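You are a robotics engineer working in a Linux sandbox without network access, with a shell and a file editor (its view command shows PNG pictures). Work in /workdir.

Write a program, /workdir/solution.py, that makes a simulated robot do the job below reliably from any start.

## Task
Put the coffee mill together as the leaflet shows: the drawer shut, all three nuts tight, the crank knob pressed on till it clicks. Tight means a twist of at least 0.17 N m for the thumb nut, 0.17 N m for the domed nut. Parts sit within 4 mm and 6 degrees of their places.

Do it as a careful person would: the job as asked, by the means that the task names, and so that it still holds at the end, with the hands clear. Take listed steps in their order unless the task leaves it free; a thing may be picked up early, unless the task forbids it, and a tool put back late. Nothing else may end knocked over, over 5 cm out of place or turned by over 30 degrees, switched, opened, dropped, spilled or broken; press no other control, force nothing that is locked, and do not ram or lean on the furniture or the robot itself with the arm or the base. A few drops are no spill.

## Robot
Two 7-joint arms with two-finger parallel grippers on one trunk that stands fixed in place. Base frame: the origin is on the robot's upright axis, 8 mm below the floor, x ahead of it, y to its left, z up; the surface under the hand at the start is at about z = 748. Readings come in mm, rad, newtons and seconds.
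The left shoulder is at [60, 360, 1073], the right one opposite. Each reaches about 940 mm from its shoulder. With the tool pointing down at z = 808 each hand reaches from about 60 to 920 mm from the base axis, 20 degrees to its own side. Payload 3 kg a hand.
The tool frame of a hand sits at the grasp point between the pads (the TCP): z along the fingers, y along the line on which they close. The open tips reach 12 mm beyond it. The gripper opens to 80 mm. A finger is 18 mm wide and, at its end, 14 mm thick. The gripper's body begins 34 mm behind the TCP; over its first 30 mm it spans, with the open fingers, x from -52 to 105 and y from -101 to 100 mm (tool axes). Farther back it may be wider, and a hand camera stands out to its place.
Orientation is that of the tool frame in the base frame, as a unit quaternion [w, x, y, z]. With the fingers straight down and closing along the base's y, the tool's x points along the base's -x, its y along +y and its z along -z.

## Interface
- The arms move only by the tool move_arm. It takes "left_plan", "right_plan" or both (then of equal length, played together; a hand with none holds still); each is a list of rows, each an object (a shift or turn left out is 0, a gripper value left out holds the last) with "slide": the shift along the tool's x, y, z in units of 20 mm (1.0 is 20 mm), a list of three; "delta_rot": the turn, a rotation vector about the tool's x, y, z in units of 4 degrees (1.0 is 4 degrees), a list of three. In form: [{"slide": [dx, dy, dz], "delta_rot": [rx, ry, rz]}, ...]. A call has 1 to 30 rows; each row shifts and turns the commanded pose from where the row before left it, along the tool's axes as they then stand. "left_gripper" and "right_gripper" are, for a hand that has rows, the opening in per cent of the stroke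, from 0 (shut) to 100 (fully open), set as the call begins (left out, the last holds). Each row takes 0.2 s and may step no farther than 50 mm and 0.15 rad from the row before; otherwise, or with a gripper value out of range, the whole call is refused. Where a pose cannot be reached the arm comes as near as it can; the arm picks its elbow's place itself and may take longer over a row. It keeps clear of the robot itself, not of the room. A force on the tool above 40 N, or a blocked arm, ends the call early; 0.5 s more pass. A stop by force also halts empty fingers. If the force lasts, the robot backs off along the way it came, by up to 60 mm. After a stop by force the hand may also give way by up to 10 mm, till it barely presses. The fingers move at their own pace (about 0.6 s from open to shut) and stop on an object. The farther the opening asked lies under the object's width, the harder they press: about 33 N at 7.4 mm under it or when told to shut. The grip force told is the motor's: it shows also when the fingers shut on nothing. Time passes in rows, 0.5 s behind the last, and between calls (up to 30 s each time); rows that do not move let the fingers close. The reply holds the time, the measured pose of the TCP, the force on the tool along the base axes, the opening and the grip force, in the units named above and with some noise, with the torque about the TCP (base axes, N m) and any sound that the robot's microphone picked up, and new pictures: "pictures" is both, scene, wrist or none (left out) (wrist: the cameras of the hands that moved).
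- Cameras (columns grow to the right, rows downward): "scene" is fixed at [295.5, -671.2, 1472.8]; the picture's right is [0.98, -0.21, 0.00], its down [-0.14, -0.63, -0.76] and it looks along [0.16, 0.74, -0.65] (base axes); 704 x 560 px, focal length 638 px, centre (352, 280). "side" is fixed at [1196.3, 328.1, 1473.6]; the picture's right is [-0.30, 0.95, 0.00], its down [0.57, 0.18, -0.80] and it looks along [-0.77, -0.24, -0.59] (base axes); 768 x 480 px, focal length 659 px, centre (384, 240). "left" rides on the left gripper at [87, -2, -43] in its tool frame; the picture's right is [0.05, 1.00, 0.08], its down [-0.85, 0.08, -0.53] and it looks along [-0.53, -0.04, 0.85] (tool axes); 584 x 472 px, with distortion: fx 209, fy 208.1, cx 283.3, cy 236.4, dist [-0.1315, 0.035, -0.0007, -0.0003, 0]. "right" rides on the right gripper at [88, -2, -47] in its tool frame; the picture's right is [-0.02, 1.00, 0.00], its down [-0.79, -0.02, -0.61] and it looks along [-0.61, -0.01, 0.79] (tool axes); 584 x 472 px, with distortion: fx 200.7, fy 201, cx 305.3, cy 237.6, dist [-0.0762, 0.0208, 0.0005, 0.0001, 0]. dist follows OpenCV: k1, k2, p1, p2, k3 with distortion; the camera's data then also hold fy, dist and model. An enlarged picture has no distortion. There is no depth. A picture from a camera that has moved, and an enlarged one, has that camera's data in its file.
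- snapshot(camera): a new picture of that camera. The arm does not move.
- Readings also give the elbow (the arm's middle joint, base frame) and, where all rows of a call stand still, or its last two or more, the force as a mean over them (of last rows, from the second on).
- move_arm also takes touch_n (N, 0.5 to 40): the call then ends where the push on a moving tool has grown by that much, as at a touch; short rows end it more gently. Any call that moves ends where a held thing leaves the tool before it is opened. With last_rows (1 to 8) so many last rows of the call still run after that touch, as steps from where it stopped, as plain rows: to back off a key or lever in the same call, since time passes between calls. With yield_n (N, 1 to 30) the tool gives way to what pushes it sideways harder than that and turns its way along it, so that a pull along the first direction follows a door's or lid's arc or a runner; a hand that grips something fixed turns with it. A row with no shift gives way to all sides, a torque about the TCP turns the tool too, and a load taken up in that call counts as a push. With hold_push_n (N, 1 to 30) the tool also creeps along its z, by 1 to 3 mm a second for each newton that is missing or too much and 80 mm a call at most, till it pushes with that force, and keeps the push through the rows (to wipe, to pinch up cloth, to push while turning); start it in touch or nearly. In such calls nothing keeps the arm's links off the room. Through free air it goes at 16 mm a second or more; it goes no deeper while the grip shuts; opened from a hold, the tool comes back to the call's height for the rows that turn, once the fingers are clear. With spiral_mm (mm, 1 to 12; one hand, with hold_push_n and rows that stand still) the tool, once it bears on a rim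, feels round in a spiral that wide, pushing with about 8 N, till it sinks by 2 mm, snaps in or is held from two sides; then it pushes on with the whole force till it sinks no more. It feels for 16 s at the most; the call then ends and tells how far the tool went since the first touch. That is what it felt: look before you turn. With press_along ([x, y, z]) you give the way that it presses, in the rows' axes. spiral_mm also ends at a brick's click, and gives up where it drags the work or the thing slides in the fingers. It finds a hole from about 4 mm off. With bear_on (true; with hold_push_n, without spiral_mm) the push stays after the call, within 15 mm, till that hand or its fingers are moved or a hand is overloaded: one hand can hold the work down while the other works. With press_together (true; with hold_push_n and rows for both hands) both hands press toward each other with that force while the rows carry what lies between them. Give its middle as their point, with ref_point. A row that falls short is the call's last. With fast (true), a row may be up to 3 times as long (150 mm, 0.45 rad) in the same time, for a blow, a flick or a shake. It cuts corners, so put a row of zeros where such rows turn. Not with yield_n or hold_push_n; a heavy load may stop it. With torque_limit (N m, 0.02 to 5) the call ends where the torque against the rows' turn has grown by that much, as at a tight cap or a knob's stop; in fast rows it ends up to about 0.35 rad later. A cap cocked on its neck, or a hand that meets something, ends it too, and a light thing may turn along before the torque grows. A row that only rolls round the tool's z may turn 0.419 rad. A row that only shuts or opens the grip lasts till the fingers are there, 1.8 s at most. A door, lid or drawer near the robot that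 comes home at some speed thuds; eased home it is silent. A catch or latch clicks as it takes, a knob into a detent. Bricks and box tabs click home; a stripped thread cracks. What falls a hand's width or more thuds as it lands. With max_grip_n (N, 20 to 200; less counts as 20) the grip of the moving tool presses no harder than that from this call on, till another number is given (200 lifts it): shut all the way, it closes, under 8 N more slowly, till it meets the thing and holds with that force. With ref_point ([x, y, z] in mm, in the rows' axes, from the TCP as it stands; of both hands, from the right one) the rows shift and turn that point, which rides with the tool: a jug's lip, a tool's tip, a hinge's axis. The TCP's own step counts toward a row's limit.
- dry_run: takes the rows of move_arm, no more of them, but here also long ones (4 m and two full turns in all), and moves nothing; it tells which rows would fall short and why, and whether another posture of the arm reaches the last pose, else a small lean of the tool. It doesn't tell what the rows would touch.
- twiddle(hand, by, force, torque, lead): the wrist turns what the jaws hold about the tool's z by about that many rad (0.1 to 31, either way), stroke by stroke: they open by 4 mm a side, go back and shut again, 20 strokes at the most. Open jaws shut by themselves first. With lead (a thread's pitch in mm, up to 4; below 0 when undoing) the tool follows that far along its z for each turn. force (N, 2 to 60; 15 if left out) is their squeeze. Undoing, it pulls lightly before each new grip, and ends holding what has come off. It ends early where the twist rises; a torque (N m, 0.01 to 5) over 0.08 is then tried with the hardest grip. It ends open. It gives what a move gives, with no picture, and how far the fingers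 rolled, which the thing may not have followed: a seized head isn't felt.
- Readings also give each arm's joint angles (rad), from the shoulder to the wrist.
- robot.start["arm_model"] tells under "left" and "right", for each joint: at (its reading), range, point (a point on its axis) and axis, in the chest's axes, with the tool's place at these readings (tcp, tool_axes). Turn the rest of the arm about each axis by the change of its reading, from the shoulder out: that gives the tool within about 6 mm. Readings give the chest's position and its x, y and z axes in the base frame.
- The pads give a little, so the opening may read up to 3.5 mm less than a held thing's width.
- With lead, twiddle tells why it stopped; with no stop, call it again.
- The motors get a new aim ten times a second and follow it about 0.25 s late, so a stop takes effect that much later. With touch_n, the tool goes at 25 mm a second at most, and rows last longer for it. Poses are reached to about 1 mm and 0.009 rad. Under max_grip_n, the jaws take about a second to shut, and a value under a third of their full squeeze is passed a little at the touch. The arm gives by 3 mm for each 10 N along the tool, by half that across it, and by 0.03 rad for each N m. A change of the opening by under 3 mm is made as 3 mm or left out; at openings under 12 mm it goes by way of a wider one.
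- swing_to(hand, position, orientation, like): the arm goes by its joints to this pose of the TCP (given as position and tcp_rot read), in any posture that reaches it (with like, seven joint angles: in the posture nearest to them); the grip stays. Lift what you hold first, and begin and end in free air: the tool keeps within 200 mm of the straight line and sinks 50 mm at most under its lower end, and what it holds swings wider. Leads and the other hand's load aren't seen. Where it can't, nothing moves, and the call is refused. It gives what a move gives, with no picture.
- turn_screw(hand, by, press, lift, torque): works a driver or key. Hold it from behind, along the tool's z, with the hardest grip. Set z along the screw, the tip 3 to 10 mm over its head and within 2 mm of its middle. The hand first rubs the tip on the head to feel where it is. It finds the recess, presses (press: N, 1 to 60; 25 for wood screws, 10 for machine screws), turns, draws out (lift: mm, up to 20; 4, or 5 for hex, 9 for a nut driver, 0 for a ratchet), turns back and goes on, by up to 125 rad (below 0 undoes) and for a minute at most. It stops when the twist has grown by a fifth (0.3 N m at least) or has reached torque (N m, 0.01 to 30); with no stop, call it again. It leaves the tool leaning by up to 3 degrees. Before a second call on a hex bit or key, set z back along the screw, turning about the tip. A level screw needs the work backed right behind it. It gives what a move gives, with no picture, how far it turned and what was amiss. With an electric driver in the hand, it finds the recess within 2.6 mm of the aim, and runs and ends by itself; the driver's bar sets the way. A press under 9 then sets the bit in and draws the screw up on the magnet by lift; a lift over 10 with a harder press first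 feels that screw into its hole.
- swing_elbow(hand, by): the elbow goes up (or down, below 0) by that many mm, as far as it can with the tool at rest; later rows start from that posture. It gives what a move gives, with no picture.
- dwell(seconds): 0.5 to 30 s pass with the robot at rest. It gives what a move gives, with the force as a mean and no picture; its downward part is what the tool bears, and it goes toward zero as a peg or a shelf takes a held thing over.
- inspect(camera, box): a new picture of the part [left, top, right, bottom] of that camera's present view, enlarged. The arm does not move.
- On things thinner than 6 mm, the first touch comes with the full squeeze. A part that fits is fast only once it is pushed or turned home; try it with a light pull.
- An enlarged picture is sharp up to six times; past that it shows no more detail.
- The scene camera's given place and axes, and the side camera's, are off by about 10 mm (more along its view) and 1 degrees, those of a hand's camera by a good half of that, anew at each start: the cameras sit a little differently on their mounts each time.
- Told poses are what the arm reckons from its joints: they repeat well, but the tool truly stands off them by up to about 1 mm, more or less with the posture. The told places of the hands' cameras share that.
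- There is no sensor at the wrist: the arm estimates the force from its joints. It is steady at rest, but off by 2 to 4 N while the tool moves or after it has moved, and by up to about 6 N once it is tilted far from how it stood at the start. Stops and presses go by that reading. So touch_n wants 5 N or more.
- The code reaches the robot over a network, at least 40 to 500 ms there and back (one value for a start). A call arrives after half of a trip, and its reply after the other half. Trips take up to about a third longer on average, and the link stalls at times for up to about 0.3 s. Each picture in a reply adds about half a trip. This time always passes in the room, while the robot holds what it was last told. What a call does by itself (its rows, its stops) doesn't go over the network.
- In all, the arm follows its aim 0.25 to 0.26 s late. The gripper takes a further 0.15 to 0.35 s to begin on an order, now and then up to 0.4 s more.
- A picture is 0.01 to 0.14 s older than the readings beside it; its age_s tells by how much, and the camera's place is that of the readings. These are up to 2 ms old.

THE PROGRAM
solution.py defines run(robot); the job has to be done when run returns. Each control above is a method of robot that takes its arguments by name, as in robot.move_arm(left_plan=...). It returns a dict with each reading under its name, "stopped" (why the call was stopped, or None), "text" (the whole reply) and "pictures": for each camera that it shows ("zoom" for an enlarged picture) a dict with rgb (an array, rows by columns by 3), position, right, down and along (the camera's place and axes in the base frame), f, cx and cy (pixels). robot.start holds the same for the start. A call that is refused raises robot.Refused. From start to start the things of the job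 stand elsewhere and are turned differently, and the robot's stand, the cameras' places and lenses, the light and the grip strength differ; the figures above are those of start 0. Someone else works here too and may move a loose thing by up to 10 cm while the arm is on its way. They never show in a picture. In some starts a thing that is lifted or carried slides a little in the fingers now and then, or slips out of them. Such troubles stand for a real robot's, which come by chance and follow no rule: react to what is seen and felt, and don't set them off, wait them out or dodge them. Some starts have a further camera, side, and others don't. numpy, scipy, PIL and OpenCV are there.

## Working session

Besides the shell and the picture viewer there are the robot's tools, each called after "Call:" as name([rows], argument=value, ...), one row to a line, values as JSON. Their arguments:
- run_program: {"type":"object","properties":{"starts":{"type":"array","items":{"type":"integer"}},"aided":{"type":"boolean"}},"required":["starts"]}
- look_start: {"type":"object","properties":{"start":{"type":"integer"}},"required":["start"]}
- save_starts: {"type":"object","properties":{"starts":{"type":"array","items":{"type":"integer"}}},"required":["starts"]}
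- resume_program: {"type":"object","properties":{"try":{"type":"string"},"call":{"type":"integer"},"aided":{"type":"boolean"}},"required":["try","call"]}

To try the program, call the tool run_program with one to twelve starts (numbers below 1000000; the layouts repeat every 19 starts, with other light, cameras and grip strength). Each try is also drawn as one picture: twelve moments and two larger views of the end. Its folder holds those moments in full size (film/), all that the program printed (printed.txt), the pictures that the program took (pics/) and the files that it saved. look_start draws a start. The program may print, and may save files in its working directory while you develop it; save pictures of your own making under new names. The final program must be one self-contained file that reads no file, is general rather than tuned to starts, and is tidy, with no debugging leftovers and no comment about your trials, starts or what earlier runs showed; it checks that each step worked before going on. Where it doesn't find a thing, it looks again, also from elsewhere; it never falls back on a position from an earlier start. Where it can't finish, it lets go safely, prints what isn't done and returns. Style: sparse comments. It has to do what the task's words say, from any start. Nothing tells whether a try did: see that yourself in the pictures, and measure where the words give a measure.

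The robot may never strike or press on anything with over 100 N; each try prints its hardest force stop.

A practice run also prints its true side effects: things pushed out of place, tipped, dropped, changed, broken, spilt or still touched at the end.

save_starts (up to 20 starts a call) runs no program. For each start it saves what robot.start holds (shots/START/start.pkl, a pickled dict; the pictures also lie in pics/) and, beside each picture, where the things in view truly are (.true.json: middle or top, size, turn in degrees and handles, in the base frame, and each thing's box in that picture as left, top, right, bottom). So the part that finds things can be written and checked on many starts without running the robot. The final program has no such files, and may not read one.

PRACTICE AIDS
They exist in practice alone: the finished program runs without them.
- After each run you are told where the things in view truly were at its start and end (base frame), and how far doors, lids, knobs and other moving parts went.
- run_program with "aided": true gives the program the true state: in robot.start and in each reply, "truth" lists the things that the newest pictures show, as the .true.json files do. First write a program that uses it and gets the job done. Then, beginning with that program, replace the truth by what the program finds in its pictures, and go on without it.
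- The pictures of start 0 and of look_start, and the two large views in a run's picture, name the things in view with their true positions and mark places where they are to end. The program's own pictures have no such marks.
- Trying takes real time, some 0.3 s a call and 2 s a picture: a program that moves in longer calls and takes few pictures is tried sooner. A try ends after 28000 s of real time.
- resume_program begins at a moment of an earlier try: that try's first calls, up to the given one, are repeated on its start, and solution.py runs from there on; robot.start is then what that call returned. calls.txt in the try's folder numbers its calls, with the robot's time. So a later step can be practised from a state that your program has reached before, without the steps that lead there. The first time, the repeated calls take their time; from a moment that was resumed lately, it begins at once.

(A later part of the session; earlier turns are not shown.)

```bash
cd /workdir && cat src/f_hands.py src/i_job.py
```

```text
# ---------------------------------------------------------------- taking and putting down

def pair(picks, places):
    """The cheapest way to take a thing and put it down with one arm and grip."""
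    ways = [(a, b) for b in places for a in picks if a.arm is b.arm and a.grip is b.grip]
    return min(ways, key=lambda way: way[0].cost + way[1].cost, default=None)


def cheapest(holds, count=None):
    return sorted(holds, key=lambda hold: hold.cost)[:count]


def short_of(fitting, way):
    """The part's pose on the case when it has that far still to go."""
    return pose(way * (-EY if fitting.kind == 'drawer' else EZ)) @ fitting.seat


class Handler(Survey):
    def take(self, thing, hold, lift=25.0):
        arm, G = hold.arm, hold.grip.G
        if arm.load is thing:
            return
        print('take', thing.kind, arm.side, round(hold.cost, 1), 'lean', round(angle(-(hold.T @ G)[:3, 2], EZ)), 'open', round(hold.opening - hold.grip.width), now())  #DEV
        thing.T, views = hold.T, []
        over = max(thing.cloud()[:, 2].max() - (thing.T @ G)[2, 3] + TIP + 6, 14)
        self.travel(arm, shift(z=60) @ drawn_back(thing.T @ G, over), hold.opening)
        for margin in (14, 6):
            views.append(arm.look(thing.corners(margin)))
            if not self.recognise(thing, views[-1:], 0.05 * len(views)):
                raise Trouble(f'the {thing.kind} is not where it was', thing)
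            if not thing.near(hold.T):
                raise Trouble(f'the {thing.kind} lies otherwise than it seemed to')
            thing.T = self.refit(thing, views, [1, 1, 0.5 * (len(views) - 1), 0, 0, 1], 1.2)[0]
            arm.move(drawn_back(thing.T @ G, over), 12)
        T = thing.T @ G
        if arm.touch(T, 10, 3) and arm.miss(T)[0] > 2:
            raise Trouble(f'the fingers met something by the {thing.kind}', thing)
        arm.home_in(T, tries=2)
        arm.fingers(0)
        print('  width', arm.width, round(hold.grip.width, 1), arm.squeeze, 'z', round(thing.cloud()[:, 2].min() - self.table, 1))  #DEV
        if abs(arm.width - hold.grip.width) > 2.5 or arm.width < 0.5:
            raise Trouble(f'the fingers missed the {thing.kind}', thing)
        arm.load, arm.grip, arm.hold, arm.bias = thing, hold.grip, inv(arm.T) @ thing.T, np.eye(4)
        if np.ptp(thing.mesh.V, axis=0).max() < 45:
            self.gauge_hold(arm)
        arm.move(shift(z=lift) @ arm.aim, 6)
        if thing.kind == 'drawer' and box_gap(thing.mesh.box(), thing.T, self.case.cloud()) < 10:
            arm.move(pose(20 * unit((thing.middle - self.case.middle) * [1, 1, 0])) @ arm.aim, 6)

    def fit_load(self, arm, view, slip=np.eye(4)):
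        return self.refit(arm.load, [view], (0.8, 0.5, 0.6, 0.3, 3, 2), 3, arm.T @ slip @ arm.hold @ inv(arm.bias), arm.T)

    def gauge_hold(self, arm):
        """Finds what one view of a small load is off by, while the table still bears it."""
        thing = arm.load
        view = arm.look(thing.corners(6))
        thing.T = self.refit(thing, [view], [1, 1, 0, 0, 0, 2], 2)[0]
        arm.hold = inv(arm.T) @ thing.T
        arm.bias = inv(self.fit_load(arm, view)[0]) @ thing.T
        print('  bias', ps(arm.bias))  #DEV

    def check_hold(self, arm):
        """Finds how the load sits in the fingers."""
        thing = arm.load
        thing.T = arm.T @ arm.hold
        view = arm.look(thing.corners(6))
        T, quality = self.fit_load(arm, view)
        if quality < SURE_FIT:
            within_pads = np.clip(TIP - 2 - apply(arm.hold, thing.mesh.V)[:, 2].min(), 5, 25)
            slips = [shift(z=z) @ turn(EY, pitch) for z in np.arange(0, within_pads, 4) for pitch in (-24, -10, -4, 0, 4, 10, 24)]
            T, quality = clearly_better(best_fit(self.fit_load(arm, view, slip) for slip in slips), (T, quality))
        print('  inhand', ps(inv(thing.T) @ T @ arm.bias), round(quality, 2), arm.width, 'vs grip', ps(inv(arm.T) @ T @ arm.bias @ arm.grip.G))  #DEV
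        if quality < MILL_FIT or not arm.holds_load():
            raise Trouble(f'the {thing.kind} has slipped', thing)
        thing.T = T @ arm.bias
        arm.hold = inv(arm.T) @ thing.T
        if angle(arm.hold[:3, 2], inv(arm.grip.G)[:3, 2]) > 9:
            arm.grip = Grip(inv(arm.hold), arm.grip.width, 0.0, False)
            raise Trouble(f'the {thing.kind} has turned in the fingers')

    def let_go(self, arm, opening):
        arm.load.T, arm.load = arm.T @ arm.hold, None
        arm.fingers(opening)
        arm.aim = arm.T
        arm.move(drawn_back(arm.T, 35), 8)

    def set_down(self, hold):
        arm, thing = hold.arm, hold.arm.load
        T = hold.T @ inv(arm.hold)
        arm.touch(shift(z=4) @ T, step=4) or arm.touch(shift(z=-2.5) @ T)
        height = arm.T[2, 3] - T[2, 3]
        print('  set down', ps(inv(hold.T) @ arm.T @ arm.hold))  #DEV
        if height > 5 and thing is not self.case:
            raise Trouble(f'something lies where the {thing.kind} was to go')
        self.let_go(arm, hold.opening)
        thing.T = hold.T

    def carry(self, thing, pick, place):
        print('carry', thing.kind, 'to', ps(place.T))  #DEV
        arm = place.arm
        self.take(thing, pick)
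        self.travel(arm, shift(z=32) @ place.T @ inv(arm.hold))
        if thing in self.lost:
            arm.touch(shift(z=-4) @ place.T @ inv(arm.hold), step=2)
            self.let_go(arm, place.opening)
            return
        self.check_hold(arm)
        arm.move(shift(z=18) @ place.T @ inv(arm.hold))
        self.set_down(place)
        if all(abs(angle(place.T[:3, 2], EZ) - angle(lie[:3, 2], EZ)) > 2 for lie in self.lies(thing)[0]):
            self.find_again(thing)

    def claimed(self, site, points, margin):
        """Which points are in the way of the case as it goes to the site, and which in the drawer's way there."""
        def within(T, a, y0, y1):
            x, y, _ = apply(inv(T), points).T / self.scale
            return (np.abs(x) < a + margin) & (y > y0 - margin) & (y < y1 + margin)

        swept = np.zeros(len(points), bool)
        if not self.case.near(site):
            for T in between(self.case.T, site, 30, 0.3):
                swept |= within(T, 74, -66, 66)
        return swept, within(site, 47, -200, 0) | within(site, 118, -310, -70) & (points[:, 2] > self.table + 62)

    def pushers(self, site, cloud, margin=10):
        """The arms that can push the drawer shut."""
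        tools = [shift(z=z) @ site @ self.sized(short_of(LEAFLET[0], way) @ AT_DRAWER_KNOB)
                 for way, z in ((66 + margin, 38), (60 + margin, 0), (-margin / 2, 0))]
        arms = [arm for arm in self.arms if all(arm.strain(T) < np.inf and self.reaches(arm, T)
                                                and min(box_gap(*box, cloud) for box in arm.bulk(T, 0)) > margin for T in tools)]
        return sorted(arms, key=lambda arm: arm.strain(tools[1]) + arm.miss(tools[0])[0] / 300)

    def grown(self, site, count=None):
        """Points on the mill as it will stand at the site with so many of its parts, and on all that stays."""
        parts = [apply(site @ self.sized(f.seat), self.meshes[f.kind].cloud()) for f in LEAFLET[:count]]
        gone = [t for t in self.loose() if t.kind != 'spindle' or len(parts) >= 2]
        return np.vstack([apply(site, self.case.mesh.cloud()), *parts, self.cloud(*self.mill(), *gone)])

    def picks(self, thing):
        held = [Hold(0.0, arm, arm.grip, thing.T, 0.0) for arm in self.arms if arm.load is thing]
        return held or cheapest(self.holds(thing, thing.T))

    def places(self, thing, fitting, site, cloud=None):
        """The holds from which the thing can be fitted."""
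        exact = [grip for grip in self.grips[thing.kind] if grip.exact]
        goal, entry = (site @ self.sized(short_of(fitting, way)) for way in (fitting.release, fitting.depth + 10))
        for hold in self.holds(thing, goal, exact, cloud=cloud):
            if self.reaches(hold.arm, entry @ inv(goal) @ hold.T @ hold.grip.G):
                yield hold

    def in_the_way(self, thing, points, margin):
        swept, before = self.claimed(self.site, points, margin)
        return swept if thing.kind == 'drawer' or self.part('drawer').seated else swept | before

    def spots(self, thing, cloud, *teams):
        """Free places on the table that an arm of each team reaches, the handiest first."""
        grid = np.mgrid[WORKSPACE[0]:WORKSPACE[1]:12, WORKSPACE[2]:WORKSPACE[3]:12].reshape(2, -1).T.astype(float)
        size = np.ptp(thing.mesh.V, axis=0)[:2].min() / 2 + thing.size / 20
        free = cKDTree(cloud[:, :2]).query(grid)[0] - size
        tall = cKDTree(cloud[cloud[:, 2] > self.table + 55, :2]).query(grid)[0]
        cost = 80 / np.clip(free, 1, 60) + 300 / np.clip(tall, 1, 130) + norm(grid - thing.middle[:2], axis=1) / 300
        for arms in teams:
            cost += np.min([((norm(grid - arm.shoulder[:2], axis=1) - 550) / 190) ** 8 for arm in arms], 0)
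        usable = (free > 8) & ~self.in_the_way(thing, np.c_[grid, 0 * free], size + 20)
        found = []
        for p in grid[usable][np.argsort(cost[usable])]:
            if cv2.pointPolygonTest(self.ground, p, True) > 30 + 40 * thing.tipped() and all(norm(p - other) > 45 for other in found):
                found.append(p)
        return found[:16]

    def overturn(self, thing, picks):
        """A way to turn a tipped thing as far toward upright as a hand can, for it to fall on from there."""
        cloud = self.cloud(thing)
        spots = {arm: self.spots(thing, cloud, [arm])[:3] for arm in self.arms}
        ways = [(max(slant(pick.grip) - lean, 0), pick) for pick in picks for lean in (15, 25, 35, 45, 50)]
        for tilt, pick in sorted(ways, key=lambda way: way[0] + way[1].cost):
            lie = self.resting(thing, turn(unit(np.cross(EZ, pick.grip.G[:3, 2])), tilt))
            lies = [shift(*spot) @ turn(EZ, yaw) @ lie for spot in spots[pick.arm] for yaw in range(0, 360, 45)]
            places = cheapest(hold for T in lies if box_gap(thing.mesh.box(), T, cloud) > 6
                              for hold in self.holds(thing, T, [pick.grip], [pick.arm], cloud))
            if places:
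                return pick, places[0]
        raise Trouble(f'found no way to turn the {thing.kind} over')

    def push(self, thing, way, level, course):
        """Pushes the thing with the shut fingertips, from that level on; tells whether a hand could get at it.

        course: the tips' way from where they meet the thing, as (ahead, up).
        """
        points, cloud = thing.cloud(), self.cloud(thing)
        cloud, points = cloud[norm(cloud - thing.middle, axis=1) < 420], points[points[:, 2] > self.table + level - 3]
        first = points.mean(0) + way * ((points - points.mean(0)) @ way).min()
        axes = shift(*first[:2], self.table + level) @ turn(EZ, np.degrees(np.arctan2(way[1], way[0])))
        options = []
        for lean, yaw in np.mgrid[-42:43:21, 0:360:90].reshape(2, -1).T:
            tool = shift(-14 if yaw % 180 else -9, -lean / 7) @ turn(EX, lean) @ turn(EZ, yaw) @ DOWN @ shift(z=-TIP)
            tools = [axes @ shift(ahead, 0, up) @ tool for ahead, up in [(-6, 30), (-6, 0), (0, 0), *course]]
            options += [(max(map(arm.strain, tools)), arm, tools) for arm in self.arms]
        for strain, arm, tools in sorted(options, key=lambda option: option[0]):
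            if strain < np.inf and all(self.room(arm, T, 0, cloud) > 2 and self.reaches(arm, T) for T in tools):
                print('push', thing.kind, arm.side, ps(thing.T), way, course, now())  #DEV
                self.travel(arm, tools[0], 0)
                arm.follow([T for A, B in zip(tools, tools[1:]) for T in between(A, B, 4)], touch_n=10)
                arm.move(shift(z=40) @ arm.aim, 8)
                thing.T = pose(way * course[-1][0]) @ thing.T
                self.find_again(thing)
                return True
        return False

    def topple(self, thing):
        """Pushes over a thing that stands on an edge."""
        height = thing.cloud()[:, 2].max() - self.table
        way = unit((0.1 * thing.T[:3, 1] - thing.T[:3, 2]) * [1, 1, 0])
        return self.push(thing, way, height - 7, [(0.5 * height, 0.1 * height), (min(1.5 * height, 55), 0.1 * height)])

    def shove(self, thing):
        """Pushes a thing that the fingers can't get round toward where it has more room."""
        points, tree, moves = thing.cloud()[::5, :2], cKDTree(self.cloud(thing)[:, :2]), []
        for way in circle(1, 0, 24):
            ends = []
            for ahead in range(15, 136, 15):
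                gap, T = tree.query(points + ahead * way[:2])[0].mean(), pose(ahead * way) @ thing.T
                if (gap < min(tree.query(points)[0].mean() - 1.5, thing.size / 2)
                        or cv2.pointPolygonTest(self.ground, (thing.middle + ahead * way)[:2], True) < -20):
                    break
                ease = sum(1 for _ in islice(self.holds(thing, T), 4))
                ends.append((ahead / 10 - min(gap, 50) / 2 - 15 * ease, way, ahead))
            moves += sorted(ends, key=lambda end: end[0])[:1]
        level = np.clip(thing.middle[2] - self.table - 4, 2, 8)
        return any(self.push(thing, way, level, [(ahead / 2, 0), (ahead, 0)]) for _, way, ahead in sorted(moves, key=lambda m: m[0]))

    def detour(self, thing, picks, places):
        """A way to put the thing where it can be taken with a grip that suits its place."""
        if thing.tipped() or thing.kind not in ('knob', 'spindle') and all(slant(h.grip) > 50 for h in picks):
            return self.overturn(thing, picks)
        later = np.vstack([self.cloud(thing, *self.mill()), self.grown(self.site)])
        cloud = np.vstack([later, self.case.cloud()])
        lying = thing.kind in ('knob', 'spindle') and all(slant(h.grip) > 38 for h in picks)
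        places = [h for h in places if not lying or slant(h.grip) > 38]
        lie, yaws = self.lies(thing)[0][lying], range(0, 360 if lying else 360 // len(thing.turns()), 30)
        picks, places = ([h for arm in self.arms for h in cheapest((h for h in holds if h.arm is arm), 4)]
                         for holds in (picks, places))
        for spot in self.spots(thing, cloud, {h.arm for h in picks}, {h.arm for h in places}) if picks and places else []:
            ways = []
            for T in (shift(*spot) @ turn(EZ, yaw) @ lie for yaw in yaws):
                points = apply(T, thing.mesh.cloud())
                if (box_gap(thing.mesh.box(), T, cloud) > 9 and not self.in_the_way(thing, points, 17).any()
                        and (thing.kind != 'spindle' or self.part('drawer').seated or self.pushers(self.site, points))):
                    then = pair([h for b in places for h in self.holds(thing, T, [b.grip], [b.arm], later)], places)
                    first = then and pair(picks, [h for a in picks for h in self.holds(thing, T, [a.grip], [a.arm])])
                    ways += [first + then] if first else []
            if ways:
                return min(ways, key=lambda way: sum(h.cost for h in way))[:2]
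        raise Trouble(f'found no way to take the {thing.kind}')

    def put_aside(self, thing, picks):
        fitting = next(f for f in LEAFLET if f.kind == thing.kind)
        places = self.places(thing, fitting, self.site, self.grown(self.site, LEAFLET.index(fitting)))
        self.carry(thing, *self.detour(thing, picks, list(places)))

    def unload(self, but=None):
        for arm in self.arms:
            if arm.load and arm.load is not but:
                self.put_aside(arm.load, self.picks(arm.load))

    def uncover(self, thing):
        """Clears away what lies on the thing or keeps the fingers from it; gives the ways to take it."""
        picks, tree = self.picks(thing), cKDTree(thing.cloud()[:, :2])
        others = [(tree.query(t.cloud()[:, :2])[0], t) for t in self.loose() if t is not thing]
        others.sort(key=lambda o: (o[1].kind == 'spindle', o[0].min()))
        wanted = cheapest(self.holds(thing, thing.T, cloud=self.cloud(*self.loose())), 1) if not picks else []
        for gaps, other in others if not any(arm.load for arm in self.arms) else []:
            lies_on = (gaps < 2.5).mean() > 0.05 and other.middle[2] > thing.middle[2]
            bars = not picks and any(self.finger_room(h.arm, h.T @ h.grip.G, h.grip.width, other.cloud())[0] < 3 for h in wanted)
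            holds = (lies_on or bars) and self.picks(other)
            if holds:
                self.put_aside(other, holds)
                picks = self.picks(thing)
        return picks

    def get_at(self, thing):
        """Does what it takes for the fingers to get round the thing; gives the ways to take it."""
        self.unload(thing)
        for _ in range(4):
            if thing.tipped() and thing.kind in ('drawer', 'bridge', 'lid') and not self.picks(thing) and self.topple(thing):
                continue
            picks = self.uncover(thing)
            if picks:
                return picks
            if not self.shove(thing):
                break
        raise Trouble(f'found no way to get at the {thing.kind}', thing)

    def next_part(self, fitting):
        loads = [arm.load for arm in self.arms]
        return max((t for t in self.loose() if t.kind == fitting.kind), key=lambda t: (t in loads, t.middle[2] > self.table + 90))

    def fetch(self, thing, fitting):
        """Takes the thing with a grip from which it can be fitted."""
        for _ in range(6):
            picks, places = self.get_at(thing), list(self.places(thing, fitting, self.case.T))
            way = pair(picks, places)
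            if way:
                self.take(thing, way[0])
                return way[1]
            self.carry(thing, *self.detour(thing, picks, places))
        raise Trouble(f'found no way to take the {thing.kind}')


# ---------------------------------------------------------------- the job

class Job(Fitter):
    def free_hands(self):
        """Notes loads that are gone, and takes empty hands off whatever they are on."""
        for arm in self.arms:
            arm.rows([STILL] * 2)
            arm.aim = arm.T
            if arm.load and not arm.holds_load():
                thing, arm.load = arm.load, None
                if thing is not self.case:
                    thing.T = shift(*arm.T[:2, 3]) @ self.resting(thing, np.eye(4))
                self.lost.append(thing)
            if not arm.load and arm.squeeze > 5 and arm.width > 2:
                arm.fingers(arm.width + 7)
            if arm.load and arm.load is self.case:
                T = arm.T @ arm.hold
                self.set_down(Hold(0.0, arm, arm.grip, shift(*T[:2, 3], self.table) @ turn(EZ, yaw_of(T)), arm.width + 7))
                self.lost.append(self.case)
            elif arm.T[2, 3] < self.table + 290:
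                arm.touch(arm.drawn_in(drawn_back(arm.T, 30)), 12, 4)
            if arm.tangled():
                arm.follow(between(arm.aim, shift(z=self.table + 380 - arm.T[2, 3]) @ arm.aim, 15))
                arm.swing(self.berth(arm, self.other(arm).shoulder))

    def recover(self):
        self.free_hands()
        while self.lost:
            thing = self.lost[0]
            if any(arm.load is thing for arm in self.arms):
                self.put_aside(thing, self.picks(thing))
            self.find_again(thing)
            self.lost = [t for t in self.lost if t is not thing]

    def insist(self, step, *args):
        for attempt in range(10):
            try:
                if attempt:
                    self.recover()
                return step(*args)
            except Exception as trouble:
                print(f'{trouble}; trying again')
                on_trouble(self, trouble)  #DEV
                self.lost += getattr(trouble, 'things', ())
                last = trouble
        raise Trouble(str(last))

    def assemble(self, undone):
        finish = {'drawer': self.shut, 'thumb nut': self.tighten, 'domed nut': self.tighten, 'knob': self.press}
        while undone:
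            fitting = undone[0]
            thing = self.insist(self.mount, fitting)
            if fitting.kind in finish:
                save(self, (len(undone), thing))  #DEV
                self.insist(finish[fitting.kind], thing, fitting)
            if fitting.kind in ('domed nut', 'knob'):
                self.insist(self.point_crank)
            undone.pop(0)
            save(self, (len(undone), None))  #DEV

    def withdraw(self):
        self.unload()
        self.park()


def run(robot):
    job, undone = Job(robot), list(LEAFLET)
    try:
        job.insist(job.survey)
        job.insist(job.make_room)
        job.assemble(undone)
        print('The mill is put together.')
    except Trouble as trouble:
        print(f'Gave up: {trouble}. Not done: {", ".join(f.kind for f in undone)}.')
    try:
        job.insist(job.withdraw)
    except Trouble as trouble:
        print(f'The hands are not clear: {trouble}.')
```

```bash
cd /workdir && cat src/e_survey.py
```

```text
# ---------------------------------------------------------------- finding things

MILL_FIT, GOOD_FIT, SURE_FIT = 0.34, 0.42, 0.5
LEVEL, PROPPED = [3, 3, 0.05, 0, 0, 5], [3, 3, 4, 5, 5, 5]
WORKSPACE = (240, 960, -560, 720)
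LARGEST_FIRST = ['drawer', 'hopper', 'bridge', 'rest', 'crank', 'lid', 'lid', 'ring', 'holder', 'spindle', 'setting ring',
                 'knob', 'sleeve', 'domed nut', 'thumb nut', 'thumb nut']

# T: the pose at which the mesh meets this one view; pads: whether it is the mesh of the hand's own pads
Sighting = namedtuple('Sighting', 'arm view mesh T pads')


def around(point, reach):
    return point[0] - reach, point[0] + reach, point[1] - reach, point[1] + reach


def showing(maps, point):
    return [m.view for m in maps if m.view.inside(m.view.project(point))]


def covered(maps, things):
    return [edges.covered([thing.solid for thing in things]) for edges in maps]


class Survey(Bench):
    def scan(self, arm):
        """Six enlarged pictures that cover the table under and before the hand."""
        eye = (arm.T @ arm.camera)[:3, 3]
        ground = shift(*eye[:2], self.table) @ turn(EZ, lean_and_yaw(arm.T)[1])
        return arm, [arm.look(apply(ground, oblong(*ahead, *aside, 0) * (eye[2] - self.table)))
                     for ahead in ((-0.22, 0.26), (0.2, 0.76), (0.7, 1.5)) for aside in ((-0.56, 0.03), (-0.03, 0.56))]

    def edge_map(self, arm, tiles):
        tiles = [arm.view(*tile.source) for tile in tiles]
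        ground = shift(*tiles[0].eye[:2], self.table) @ turn(EZ, lean_and_yaw(tiles[0].source[1])[1])
        return EdgeMap(mosaic(tiles, apply(ground, oblong(-0.28, 1.5, -0.66, 0.66, 0) * (tiles[0].eye[2] - self.table))))

    def fit_case(self, T, edges, reach):
        """The case near T in one view, whatever its scale and the camera's errors make its height seem."""
        mesh, stances = case_mesh(), [pose((0, 0, self.table + z), T) @ turn(EZ, yaw) for z in range(-30, 41, 10) for yaw in (-3, 0, 3)]
        score, T = (search(mesh, stances, [edges], around(T[:3, 3], reach), 3, 1) or [(0.0, T)])[0]
        return (*fit(mesh, T, [edges.view], [5, 5, 10, 0.5, 0.5, 3], 4), score)

    def spot_case(self, maps):
        stances, best = [shift(z=self.table + z) @ turn(EZ, yaw) for z in (-12, 16) for yaw in np.arange(0, 180, 4.5)], (0.0, None)
        for edges in maps:
            for _, T in search(case_mesh(), stances, [edges], WORKSPACE, 5, 3):
                T, quality, score = self.fit_case(T, edges, 45)
                print('   case?', round(score, 2), round(quality, 2), T[:3, 3])  #DEV
                if min(quality, score) > GOOD_FIT and quality + score > best[0]:
                    best = quality + score, shift(*T[:2, 3], self.table) @ turn(EZ, yaw_of(T))
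        return best[1]

    def sight_case(self, arm, view):
        edges = EdgeMap(mosaic([view], apply(self.case.T, oblong(-200, 200, -200, 200, 0)), 450))
        mesh, T = case_mesh(), self.fit_case(self.case.T, edges, 90)[0]
        return Sighting(arm, view, mesh, fit(mesh, T, [view], [3, 3, 5, 0.5, 0.5, 1], 2)[0], False)

    def sight_pads(self, arm, view):
        mesh, (_, tool) = pads_mesh(view.source[2]), view.blockers.pop()
        fits = [fit(mesh, tool @ shift(z=z), [view], [1, 1, 2, 0, 0, 0.5], 2, axes=tool) for z in range(-15, 16, 3)]
        return Sighting(arm, view, mesh, best_fit(fits)[0], True)

    def calibrate(self, sightings):
        """Finds the mill's scale, the case's pose and what each arm's told poses are off by, so that all sightings agree."""
        matches = [Match(s.mesh, s.T, s.view, s.view.blockers, 3.0) for s in sightings]
        eyes = [camera_pose(s.view.source[0]) for s in sightings]
        prior = np.r_[30, 30, 30, 5, 3, [4, 4, 9, 0.8, 0.8, 0.8, 0.5, 0.5, 0.6, 0.5, 0.5] * 2]

        def state(x):
            errors = {arm: (pose(d[6:9]), shift(*d[9:]), nudge(np.eye(4), d)) for arm, d in zip(self.arms, x[5:].reshape(2, -1))}
            return nudge(self.case.T, np.r_[x[:3], 0, 0, x[3]]), 1 + x[4] / 100, errors

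        def place(x):
            case, scale, errors = state(x)
            out = []
            for s, match, eye in zip(sightings, matches, eyes):
                drift, offset, mount = errors[s.arm]
                points = apply(drift @ s.view.source[1] @ offset, match.points) if s.pads else apply(case, match.points * scale)
                out.append(match.across(s.view.project(points, drift @ eye @ mount)))
            return out

        x = settle(matches, place, np.zeros(len(prior)), prior, [200, 60, 15, 4, 2, 1.3, 1.0])
        quality = [match.pull(at, 1.2)[1].mean() for match, at in zip(matches, place(x))]
        print('calib', x[4], x[5:16], x[16:], np.array(quality))  #DEV
        if sorted(quality)[1] < GOOD_FIT:
            raise Trouble('the views of the case do not agree')
        self.case.T, scale, errors = state(x)
        self.table = self.case.T[2, 3]
        self.set_scale(scale)
        for arm in self.arms:
            arm.drift, arm.offset, arm.mount = errors[arm]

    def measure_up(self):
        """Looks at the case and at the pads with both hands and calibrates by them; gives a scan from over the case."""
        sightings, scans = [], []
        for arm in sorted(self.arms, key=lambda arm: -norm(arm.shoulder - self.case.middle)):
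            way = (self.case.middle - arm.shoulder)[:2]
            places = [[*(arm.shoulder[:2] + unit(way) * r), 0] for r in np.arange(np.clip(norm(way), 400, 680), 330, -20)]
            x, y, _ = next((p for p in places if self.berth(self.other(arm), p) is not None), places[-1])
            for yaw, height in ((-75, 285), (0, 285), (75, 285), (0, 410)):
                self.travel(arm, tool_pose((x, y, self.table + height), arm.bearing((x, y)) + yaw), 80)
                view = arm.look(apply(self.case.T, lathe((110, 0), (105, 95), (70, 170)).V))
                sightings.append(self.sight_case(arm, view))
            scans.append(self.scan(arm))
        self.calibrate(sightings)
        for arm in self.arms:
            for opening, y0, y1 in ((80, 36, 54), (80, -54, -36), (24, -25, 25)):
                if abs(arm.width - opening) > 2:
                    arm.fingers(opening)
                sightings.append(self.sight_pads(arm, arm.look(apply(arm.T, block(-11, 11, y0, y1, -13, 20).V))))
        self.calibrate(sightings)
        return scans

    def vantage(self, points, places, but=None):
        """Takes a free hand to one of the places, turned so that its camera sees the points; tells which."""
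        cloud, solids, options = self.cloud(), self.solids(points.mean(0), but), []
        for arm in (arm for arm in self.arms if not arm.load):
            for k, p in enumerate(places):
                for twist in range(-120, 121, 40):
                    T = arm.drawn_in(tool_pose(p, arm.easy_yaw(p) + twist), 50)
                    x, y, z = apply(inv(T @ arm.camera), points).T
                    seen = (np.abs(x) < z) & (y > -0.9 * z) & (y < 0.38 * z) & ~hidden(points, (T @ arm.camera)[:3, 3], solids)
                    cost = arm.strain(T) - 10 * seen.mean() + 0.5 * k ** 0.7 + norm(T[:3, 3] - p) / 100 + arm.miss(T)[0] / 800
                    options.append((cost, arm, T))
        for cost, arm, T in sorted(options, key=lambda option: option[0]):
            if cost < np.inf and self.room(arm, T, 80, cloud) > 22 and self.reaches(arm, T):
                self.travel(arm, T, 80)
                return arm
        raise Trouble('found no place to look from')

    def find_front(self):
        """Turns the case's model so that its front is the side with the bright plate."""
        x, z = np.mgrid[-38:39:2, 65:72:2].reshape(2, -1)
        places = [(aside, *place) for place in ((-130, 250), (-170, 320), (-90, 210)) for aside in (0, -100, 100)]
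        for T in sorted((self.case.T, self.case.T @ turn(EZ, 180)), key=lambda T: -T[0, 1]):
            strip = apply(T, np.c_[x, 0 * x - CASE_FRONT - 0.3, z] * self.scale)
            view = self.vantage(strip + 3 * EZ, apply(T, places)).look(self.case.corners())
            pixels = view.project(strip)
            if (view.inside(pixels) & ~hidden(strip + EZ, view.eye, self.solids(strip[0]) + view.blockers)).mean() > 0.7:
                light = sample(view.rgb, pixels)[:, :2].mean(1) + 5
                ratio = np.percentile(light[np.abs(x) < 21], 65) / np.percentile(light[np.abs(x) > 27], 65)
                print('front', round(ratio, 2), apply(inv(T), view.eye))  #DEV
                self.case.T = T if ratio > 1.3 else T @ turn(EZ, 180)
                return
        raise Trouble('neither the front nor the back of the case can be seen')

    def resting(self, thing, tilt, height=0.0):
        """The pose of a thing that lies on the table with that tilt, its middle over the base's origin."""
        x, y, _ = apply(tilt, thing.mesh.corners().mean(0))
        return shift(-x, -y, self.table + height - apply(tilt, thing.mesh.V)[:, 2].min()) @ tilt

    def lies(self, thing):
        """The usual ways for a thing to lie, and the others."""
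        upright = [self.resting(thing, np.eye(4), z) for z in (0, REST_TOP)]
        tipped = [self.resting(thing, tilt) for tilt in TIPPED.get(thing.kind, [])]
        if thing.kind in ('knob', 'holder') or thing.kind == 'spindle' and self.ground is not None:
            return upright[:1] + tipped[:1], tipped[1:]
        return upright if thing.kind == 'bridge' else upright[:1], tipped

    def candidates(self, thing, maps, area, lies):
        """Where the thing may be, as (pose, quality), if it lies in one of the given ways."""
        mesh, stances, found = thing.mesh, [], []
        step = np.clip(np.ptp(mesh.V, axis=0)[:2].min() / 12, 2, 4).round()
        for T in lies:
            n = TURNS.get(thing.kind, ROUND) if abs(T[2, 2]) > 0.999 else 1
            radius = norm(apply(T, mesh.V)[:, :2], axis=1).max()
            yaws = [0] if n == ROUND else np.arange(0, 360 / n, np.degrees(1.6 * step / radius))
            stances += [turn(EZ, yaw) @ T for yaw in yaws]
        for _, T in search(mesh, stances, maps, area, step, 8) if stances else []:
            views = showing(maps, apply(T, mesh.corners().mean(0)))
            found += [self.judge(thing, T, views, [3, 3, 0.3, 0, 0, 6], 4)] if views else []
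        return sorted(found, key=lambda f: -f[1])

    def judge(self, thing, T, views, prior, reach):
        """The pose of a thing near T, and how much what lies there looks like it."""
        T, quality = self.refit(thing, views, prior, reach, T)
        points = apply(T, thing.mesh.cloud()[::3])
        others, colours = self.solids(points.mean(0), thing), [np.zeros((1, 3))]
        for view in views:
            pixels = view.project(points[~hidden(points, view.eye, others + view.blockers)])
            colours.append(sample(view.rgb, pixels[view.inside(pixels)]))
        r, g, b = np.log(np.median(np.vstack(colours), axis=0) + 8.0)
        colour = np.array([r - g, g - b, (r + g + b) / 3])
        off_colour = norm(colour - np.clip(colour, *STUFF.get(thing.kind, WOOD)))
        overlap = max((t.encloses(points).mean() for t in self.things if t is not thing and t.size < 2.5 * thing.size), default=0)
        unseen = 1 - max(map(len, colours)) / len(points)
        sunk = self.table - points[:, 2].min()
        doubts = [min(0.4 * off_colour, 0.2), 0.5 * (overlap - 0.4), unseen - 0.55, 0.1 * (sunk - 1.2)]
        return T, quality - np.maximum(doubts, 0).sum()

    def recognise(self, thing, views, leeway=0.0):
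        """Corrects a loose thing's pose by close views; tells whether it is there."""
        T, quality = self.judge(thing, thing.T, views, LEVEL, 5)
        reverse, inverse = (pose(thing.middle) @ turn(axis, 180) @ pose(-thing.middle) @ thing.T for axis in (EZ, EX))
        if thing.kind == 'thumb nut':
            T, quality = clearly_better(self.judge(thing, inverse, views, LEVEL, 5), (T, quality))
        if thing.kind == 'setting ring':
            hole = square_hole().scaled(self.scale)
            yaw = max((0, -30, 30), key=lambda yaw: fit(hole, T @ turn(EZ, yaw), views, [0.3, 0.3, 0, 0, 0, 1], 0.6)[1])
            T, quality = self.judge(thing, T @ turn(EZ, yaw), views, LEVEL, 2)
        if quality < 0.6:
            starts = (reverse, LEVEL), (thing.T, PROPPED), (shift(z=4) @ thing.T, PROPPED)
            T, quality = clearly_better(best_fit(self.judge(thing, P, views, prior, 4) for P, prior in starts), (T, quality))
        rival = 0.0
        if thing.kind in LOOK_ALIKE and T[2, 2] > -0.9:
            own, rival = (fit(self.meshes[kind], T, views, LEVEL, 3)[1] for kind in (thing.kind, LOOK_ALIKE[thing.kind]))
            rival -= own
        print('  see', thing.kind, ps(T), round(quality, 2), round(rival, 2))  #DEV
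        if quality + leeway < (GOOD_FIT if thing.kind in STUFF else MILL_FIT) or rival > 0:
            return False
        thing.T = T
        return True

    def look_at(self, thing):
        x, y, z = thing.middle
        arm = self.vantage(thing.corners(), [(x, y, z + h) for h in (130, 220, 310)], thing)
        return arm.look(thing.corners(15))

    def look_closer(self, thing, starts):
        """Looks from near at where the thing seems to be, trying every way that it may lie there."""
        views, level = [self.look_at(thing)], shift(z=thing.cloud()[:, 2].min() - self.table)
        found = [self.judge(thing, T, views, LEVEL, 5) for T in starts]
        if best_fit(found)[1] < 0.6:
            maps = [EdgeMap(mosaic(views, thing.corners(25)))]
            for lie in sum(self.lies(thing), []):
                found += [self.judge(thing, T, views, LEVEL, 3)
                          for T, _ in self.candidates(thing, maps, around(thing.middle, 80), [level @ lie])[:2]]
        thing.T = best_fit(found)[0]
        return self.recognise(thing, views)

    def single_out(self, thing, found):
        """Takes the best of the candidates if it is plainly the thing; else looks at them more closely."""
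        def apart(A, B):
            return min(norm(apply(A @ S - B, thing.mesh.corners()), axis=1).max() for S in thing.turns()) > 16

        found = sorted(found, key=lambda f: -f[1])
        found = [f for k, f in enumerate(found) if f[1] > 0.27 and all(apart(f[0], T) for T, _ in found[:k])]
        print(' find', thing.kind, [(f[0][:2, 3].round().tolist(), round(float(f[1]), 2)) for f in found[:3]])  #DEV
        if not found or thing.kind not in self.grips and found[0][1] < 0.3:
            return False
        before, (thing.T, quality) = thing.T, found[0]
        wanted = LARGEST_FIRST.count(thing.kind) - sum(t.kind == thing.kind for t in self.things)
        sure = quality > SURE_FIT and sum(q > quality - 0.05 for _, q in found) <= wanted and thing.kind != 'domed nut'
        if sure or thing.kind not in self.grips:
            return True
        places = np.array([apply(T, thing.mesh.corners().mean(0)) for T, _ in found])
        alike = norm(places - places[:, None], axis=2) < 20
        for k in [k for k in range(len(found)) if not alike[k, :k].any()][:6]:
            thing.T = found[k][0]
            if self.look_closer(thing, [found[j][0] for j in np.flatnonzero(alike[k])]):
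                return True
        thing.T = before
        return False

    def find_leaflet(self, maps):
        stances = [shift(z=self.table) @ turn(EZ, yaw) for yaw in np.arange(-125, -55, 2.5)]
        views, found = [m.view for m in maps], []
        for width in range(380, 470, 11):
            bars, solid = leaflet_meshes(width)
            rim = bars[0] + bars[1] + bars[2]
            for _, T in search(rim, stances, maps, (620, 940, -360, 600), 5, 2):
                T = fit(rim, T, views, [5, 5, 1, 0, 0, 2], 6, [self.case.solid])[0]
                quality = np.mean([fit(bar, T, views, [3, 1, 0, 0, 0, 0], 3, [self.case.solid], T)[1] for bar in bars])
                found.append((quality, Thing('leaflet', solid, T)))
        quality, leaflet = max(found, key=lambda f: f[0], default=(0, None))
        print('leaflet', round(quality, 2), leaflet and leaflet.middle)  #DEV
        self.things += [leaflet] if quality > 0.25 else []

    def find_parts(self, maps):
        self.find_leaflet(covered(maps, self.things))
        missing = []
        for kind in LARGEST_FIRST:
            thing = Thing(kind, self.meshes[kind], np.eye(4))
            found = self.candidates(thing, covered(maps, self.things), WORKSPACE, self.lies(thing)[0])
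            (self.things if self.single_out(thing, found) else missing).append(thing)
        for thing in missing:
            if thing.kind in self.grips:
                self.find_anywhere(thing)
                self.things.append(thing)

    def sweep(self, x, height):
        """Scans from three places across the table."""
        scans = []
        for y in self.middle + np.array([-350, 0, 350]):
            arm = min(self.arms, key=lambda arm: abs(arm.shoulder[1] - y))
            self.travel(arm, tool_pose((x, y, self.table + height), 0), None if arm.load else 80)
            scans.append(self.scan(arm))
        return scans

    def find_anywhere(self, thing):
        for x, height in ((420, 390), (620, 390)):
            if self.find_in(thing, self.sweep(x, height), WORKSPACE):
                return
        raise Trouble(f'the {thing.kind} is nowhere to be seen')

    def check_others(self, thing, maps):
        """Follows up the loose parts that a falling or shifted thing has knocked aside."""
        for other in (t for t in self.loose() if t not in (thing, *(arm.load for arm in self.arms)) and t.size > thing.size / 4):
            views = showing(maps, other.middle)
            if views and self.judge(other, other.T, views, LEVEL, 2)[1] < GOOD_FIT:
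                rest = covered(maps, [t for t in self.things if t not in (thing, other)])
                found = self.candidates(other, rest, around(other.middle, 80), sum(self.lies(other), []))
                print('  other', other.kind, [(ps(T), round(q, 2)) for T, q in found[:1]])  #DEV
                other.T = found[0][0] if found and found[0][1] > SURE_FIT else other.T

    def find_in(self, thing, scans, area):
        """Seeks the thing on the bare table, then before, in and on the other things."""
        maps, lies = [self.edge_map(*scan) for scan in scans], sum(self.lies(thing), [])
        self.check_others(thing, maps)
        others = [t for t in self.things if t is not thing]
        bare = covered(maps, others)
        if self.single_out(thing, [f for lie in lies for f in self.candidates(thing, bare, area, [lie])]):
            return True
        maps = covered(maps, [t for t in others if t.size < 1.2 * thing.size or t.kind == 'leaflet'])
        found = self.candidates(thing, maps, area, lies)
        for other in (t for t in others if t.kind in PERCHES and showing(maps, t.middle)):
            level = shift(z=other.T[2, 3] + PERCHES[other.kind] * self.scale - self.table)
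            found += [(T, quality) for T, quality in self.candidates(thing, maps, around(other.middle, 80), level @ lies)
                      if box_gap(other.mesh.box(), other.T, apply(T, thing.mesh.V)) < 1]
        return self.single_out(thing, [f for f in found if f[1] > GOOD_FIT])

    def find_again(self, thing):
        self.roomy, (x, y, _) = False, thing.middle
        arm = self.vantage(oblong(*around((x, y), 90), self.table + 20), [(x, y, self.table + 360)], thing)
        scan, area = self.scan(arm), around((x, y), 160)
        if thing is self.case:
            stances = [pose((0, 0, thing.T[2, 3]), thing.T) @ turn(EZ, yaw) for yaw in range(-88, 89, 4)]
            for _, T in search(self.mill_mesh(), stances, [self.edge_map(*scan)], area, 4, 1):
                self.shift_mill(T)
            self.sight_mill([arm.look(thing.corners(30))], 6)
        elif not self.find_on_mill(thing) and not self.find_in(thing, [scan], area):
            self.find_anywhere(thing)

    def find_on_mill(self, thing):
        starts, thing.guesses = [self.case.T @ T for T in thing.guesses], []
        if not starts:
            return False
        thing.T = starts[len(starts) // 2]
        views = [self.look_at(thing)]
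        thing.T, quality = best_fit(self.refit(thing, views, PROPPED, 4, T) for T in starts)
        print('  on mill?', ps(inv(self.case.T) @ thing.T), round(quality, 2))  #DEV
        return quality > SURE_FIT

    def sight_mill(self, views, reach=2.0, moves=(np.eye(4),), least=0.0):
        """Corrects the pose of the mill as a whole, if the views show it off by at least that much."""
        mesh, prior = self.mill_mesh(), [reach, reach, 0.5, 0, 0, reach / 2]
        start = pose((*self.case.T[:2, 3], self.table), self.case.T)
        T, quality = best_fit(fit(mesh, start @ move, views, prior, reach) for move in moves)
        if quality < SURE_FIT and reach > 2:
            moves = [shift(x, y) @ turn(EZ, yaw) for x, y, _ in circle(6, 0, 6) for yaw in (-3, 3)]
            T, quality = clearly_better(best_fit(fit(mesh, start @ move, views, prior, reach) for move in moves), (T, quality))
        print('  mill', ps(inv(self.case.T) @ T), round(quality, 2))  #DEV
        if quality < MILL_FIT:
            raise Trouble('the mill is not where it was', self.case)
        if not self.case.near(T, least):
            self.shift_mill(T)

    def survey(self):
        for arm in self.arms:
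            arm.move(shift(z=max(self.table + 360 - arm.T[2, 3], 1)) @ arm.T, rest=0)
        self.things, scans = [], []
        for x in (395, 560):
            scans += self.sweep(x, 408)
            T = self.spot_case([self.edge_map(*scan) for scan in scans[-3:]])
            if T is not None:
                break
        else:
            raise Trouble('the case is nowhere to be seen')
        self.case = Thing('case', self.meshes['case'], T)
        self.things, self.middle = [self.case], T[1, 3] - 50
        scans += self.measure_up()
        self.find_parts([self.edge_map(*scan) for scan in scans])
        self.find_front()
        self.ground = cv2.convexHull(np.float32(self.cloud()[:, :2]))
```

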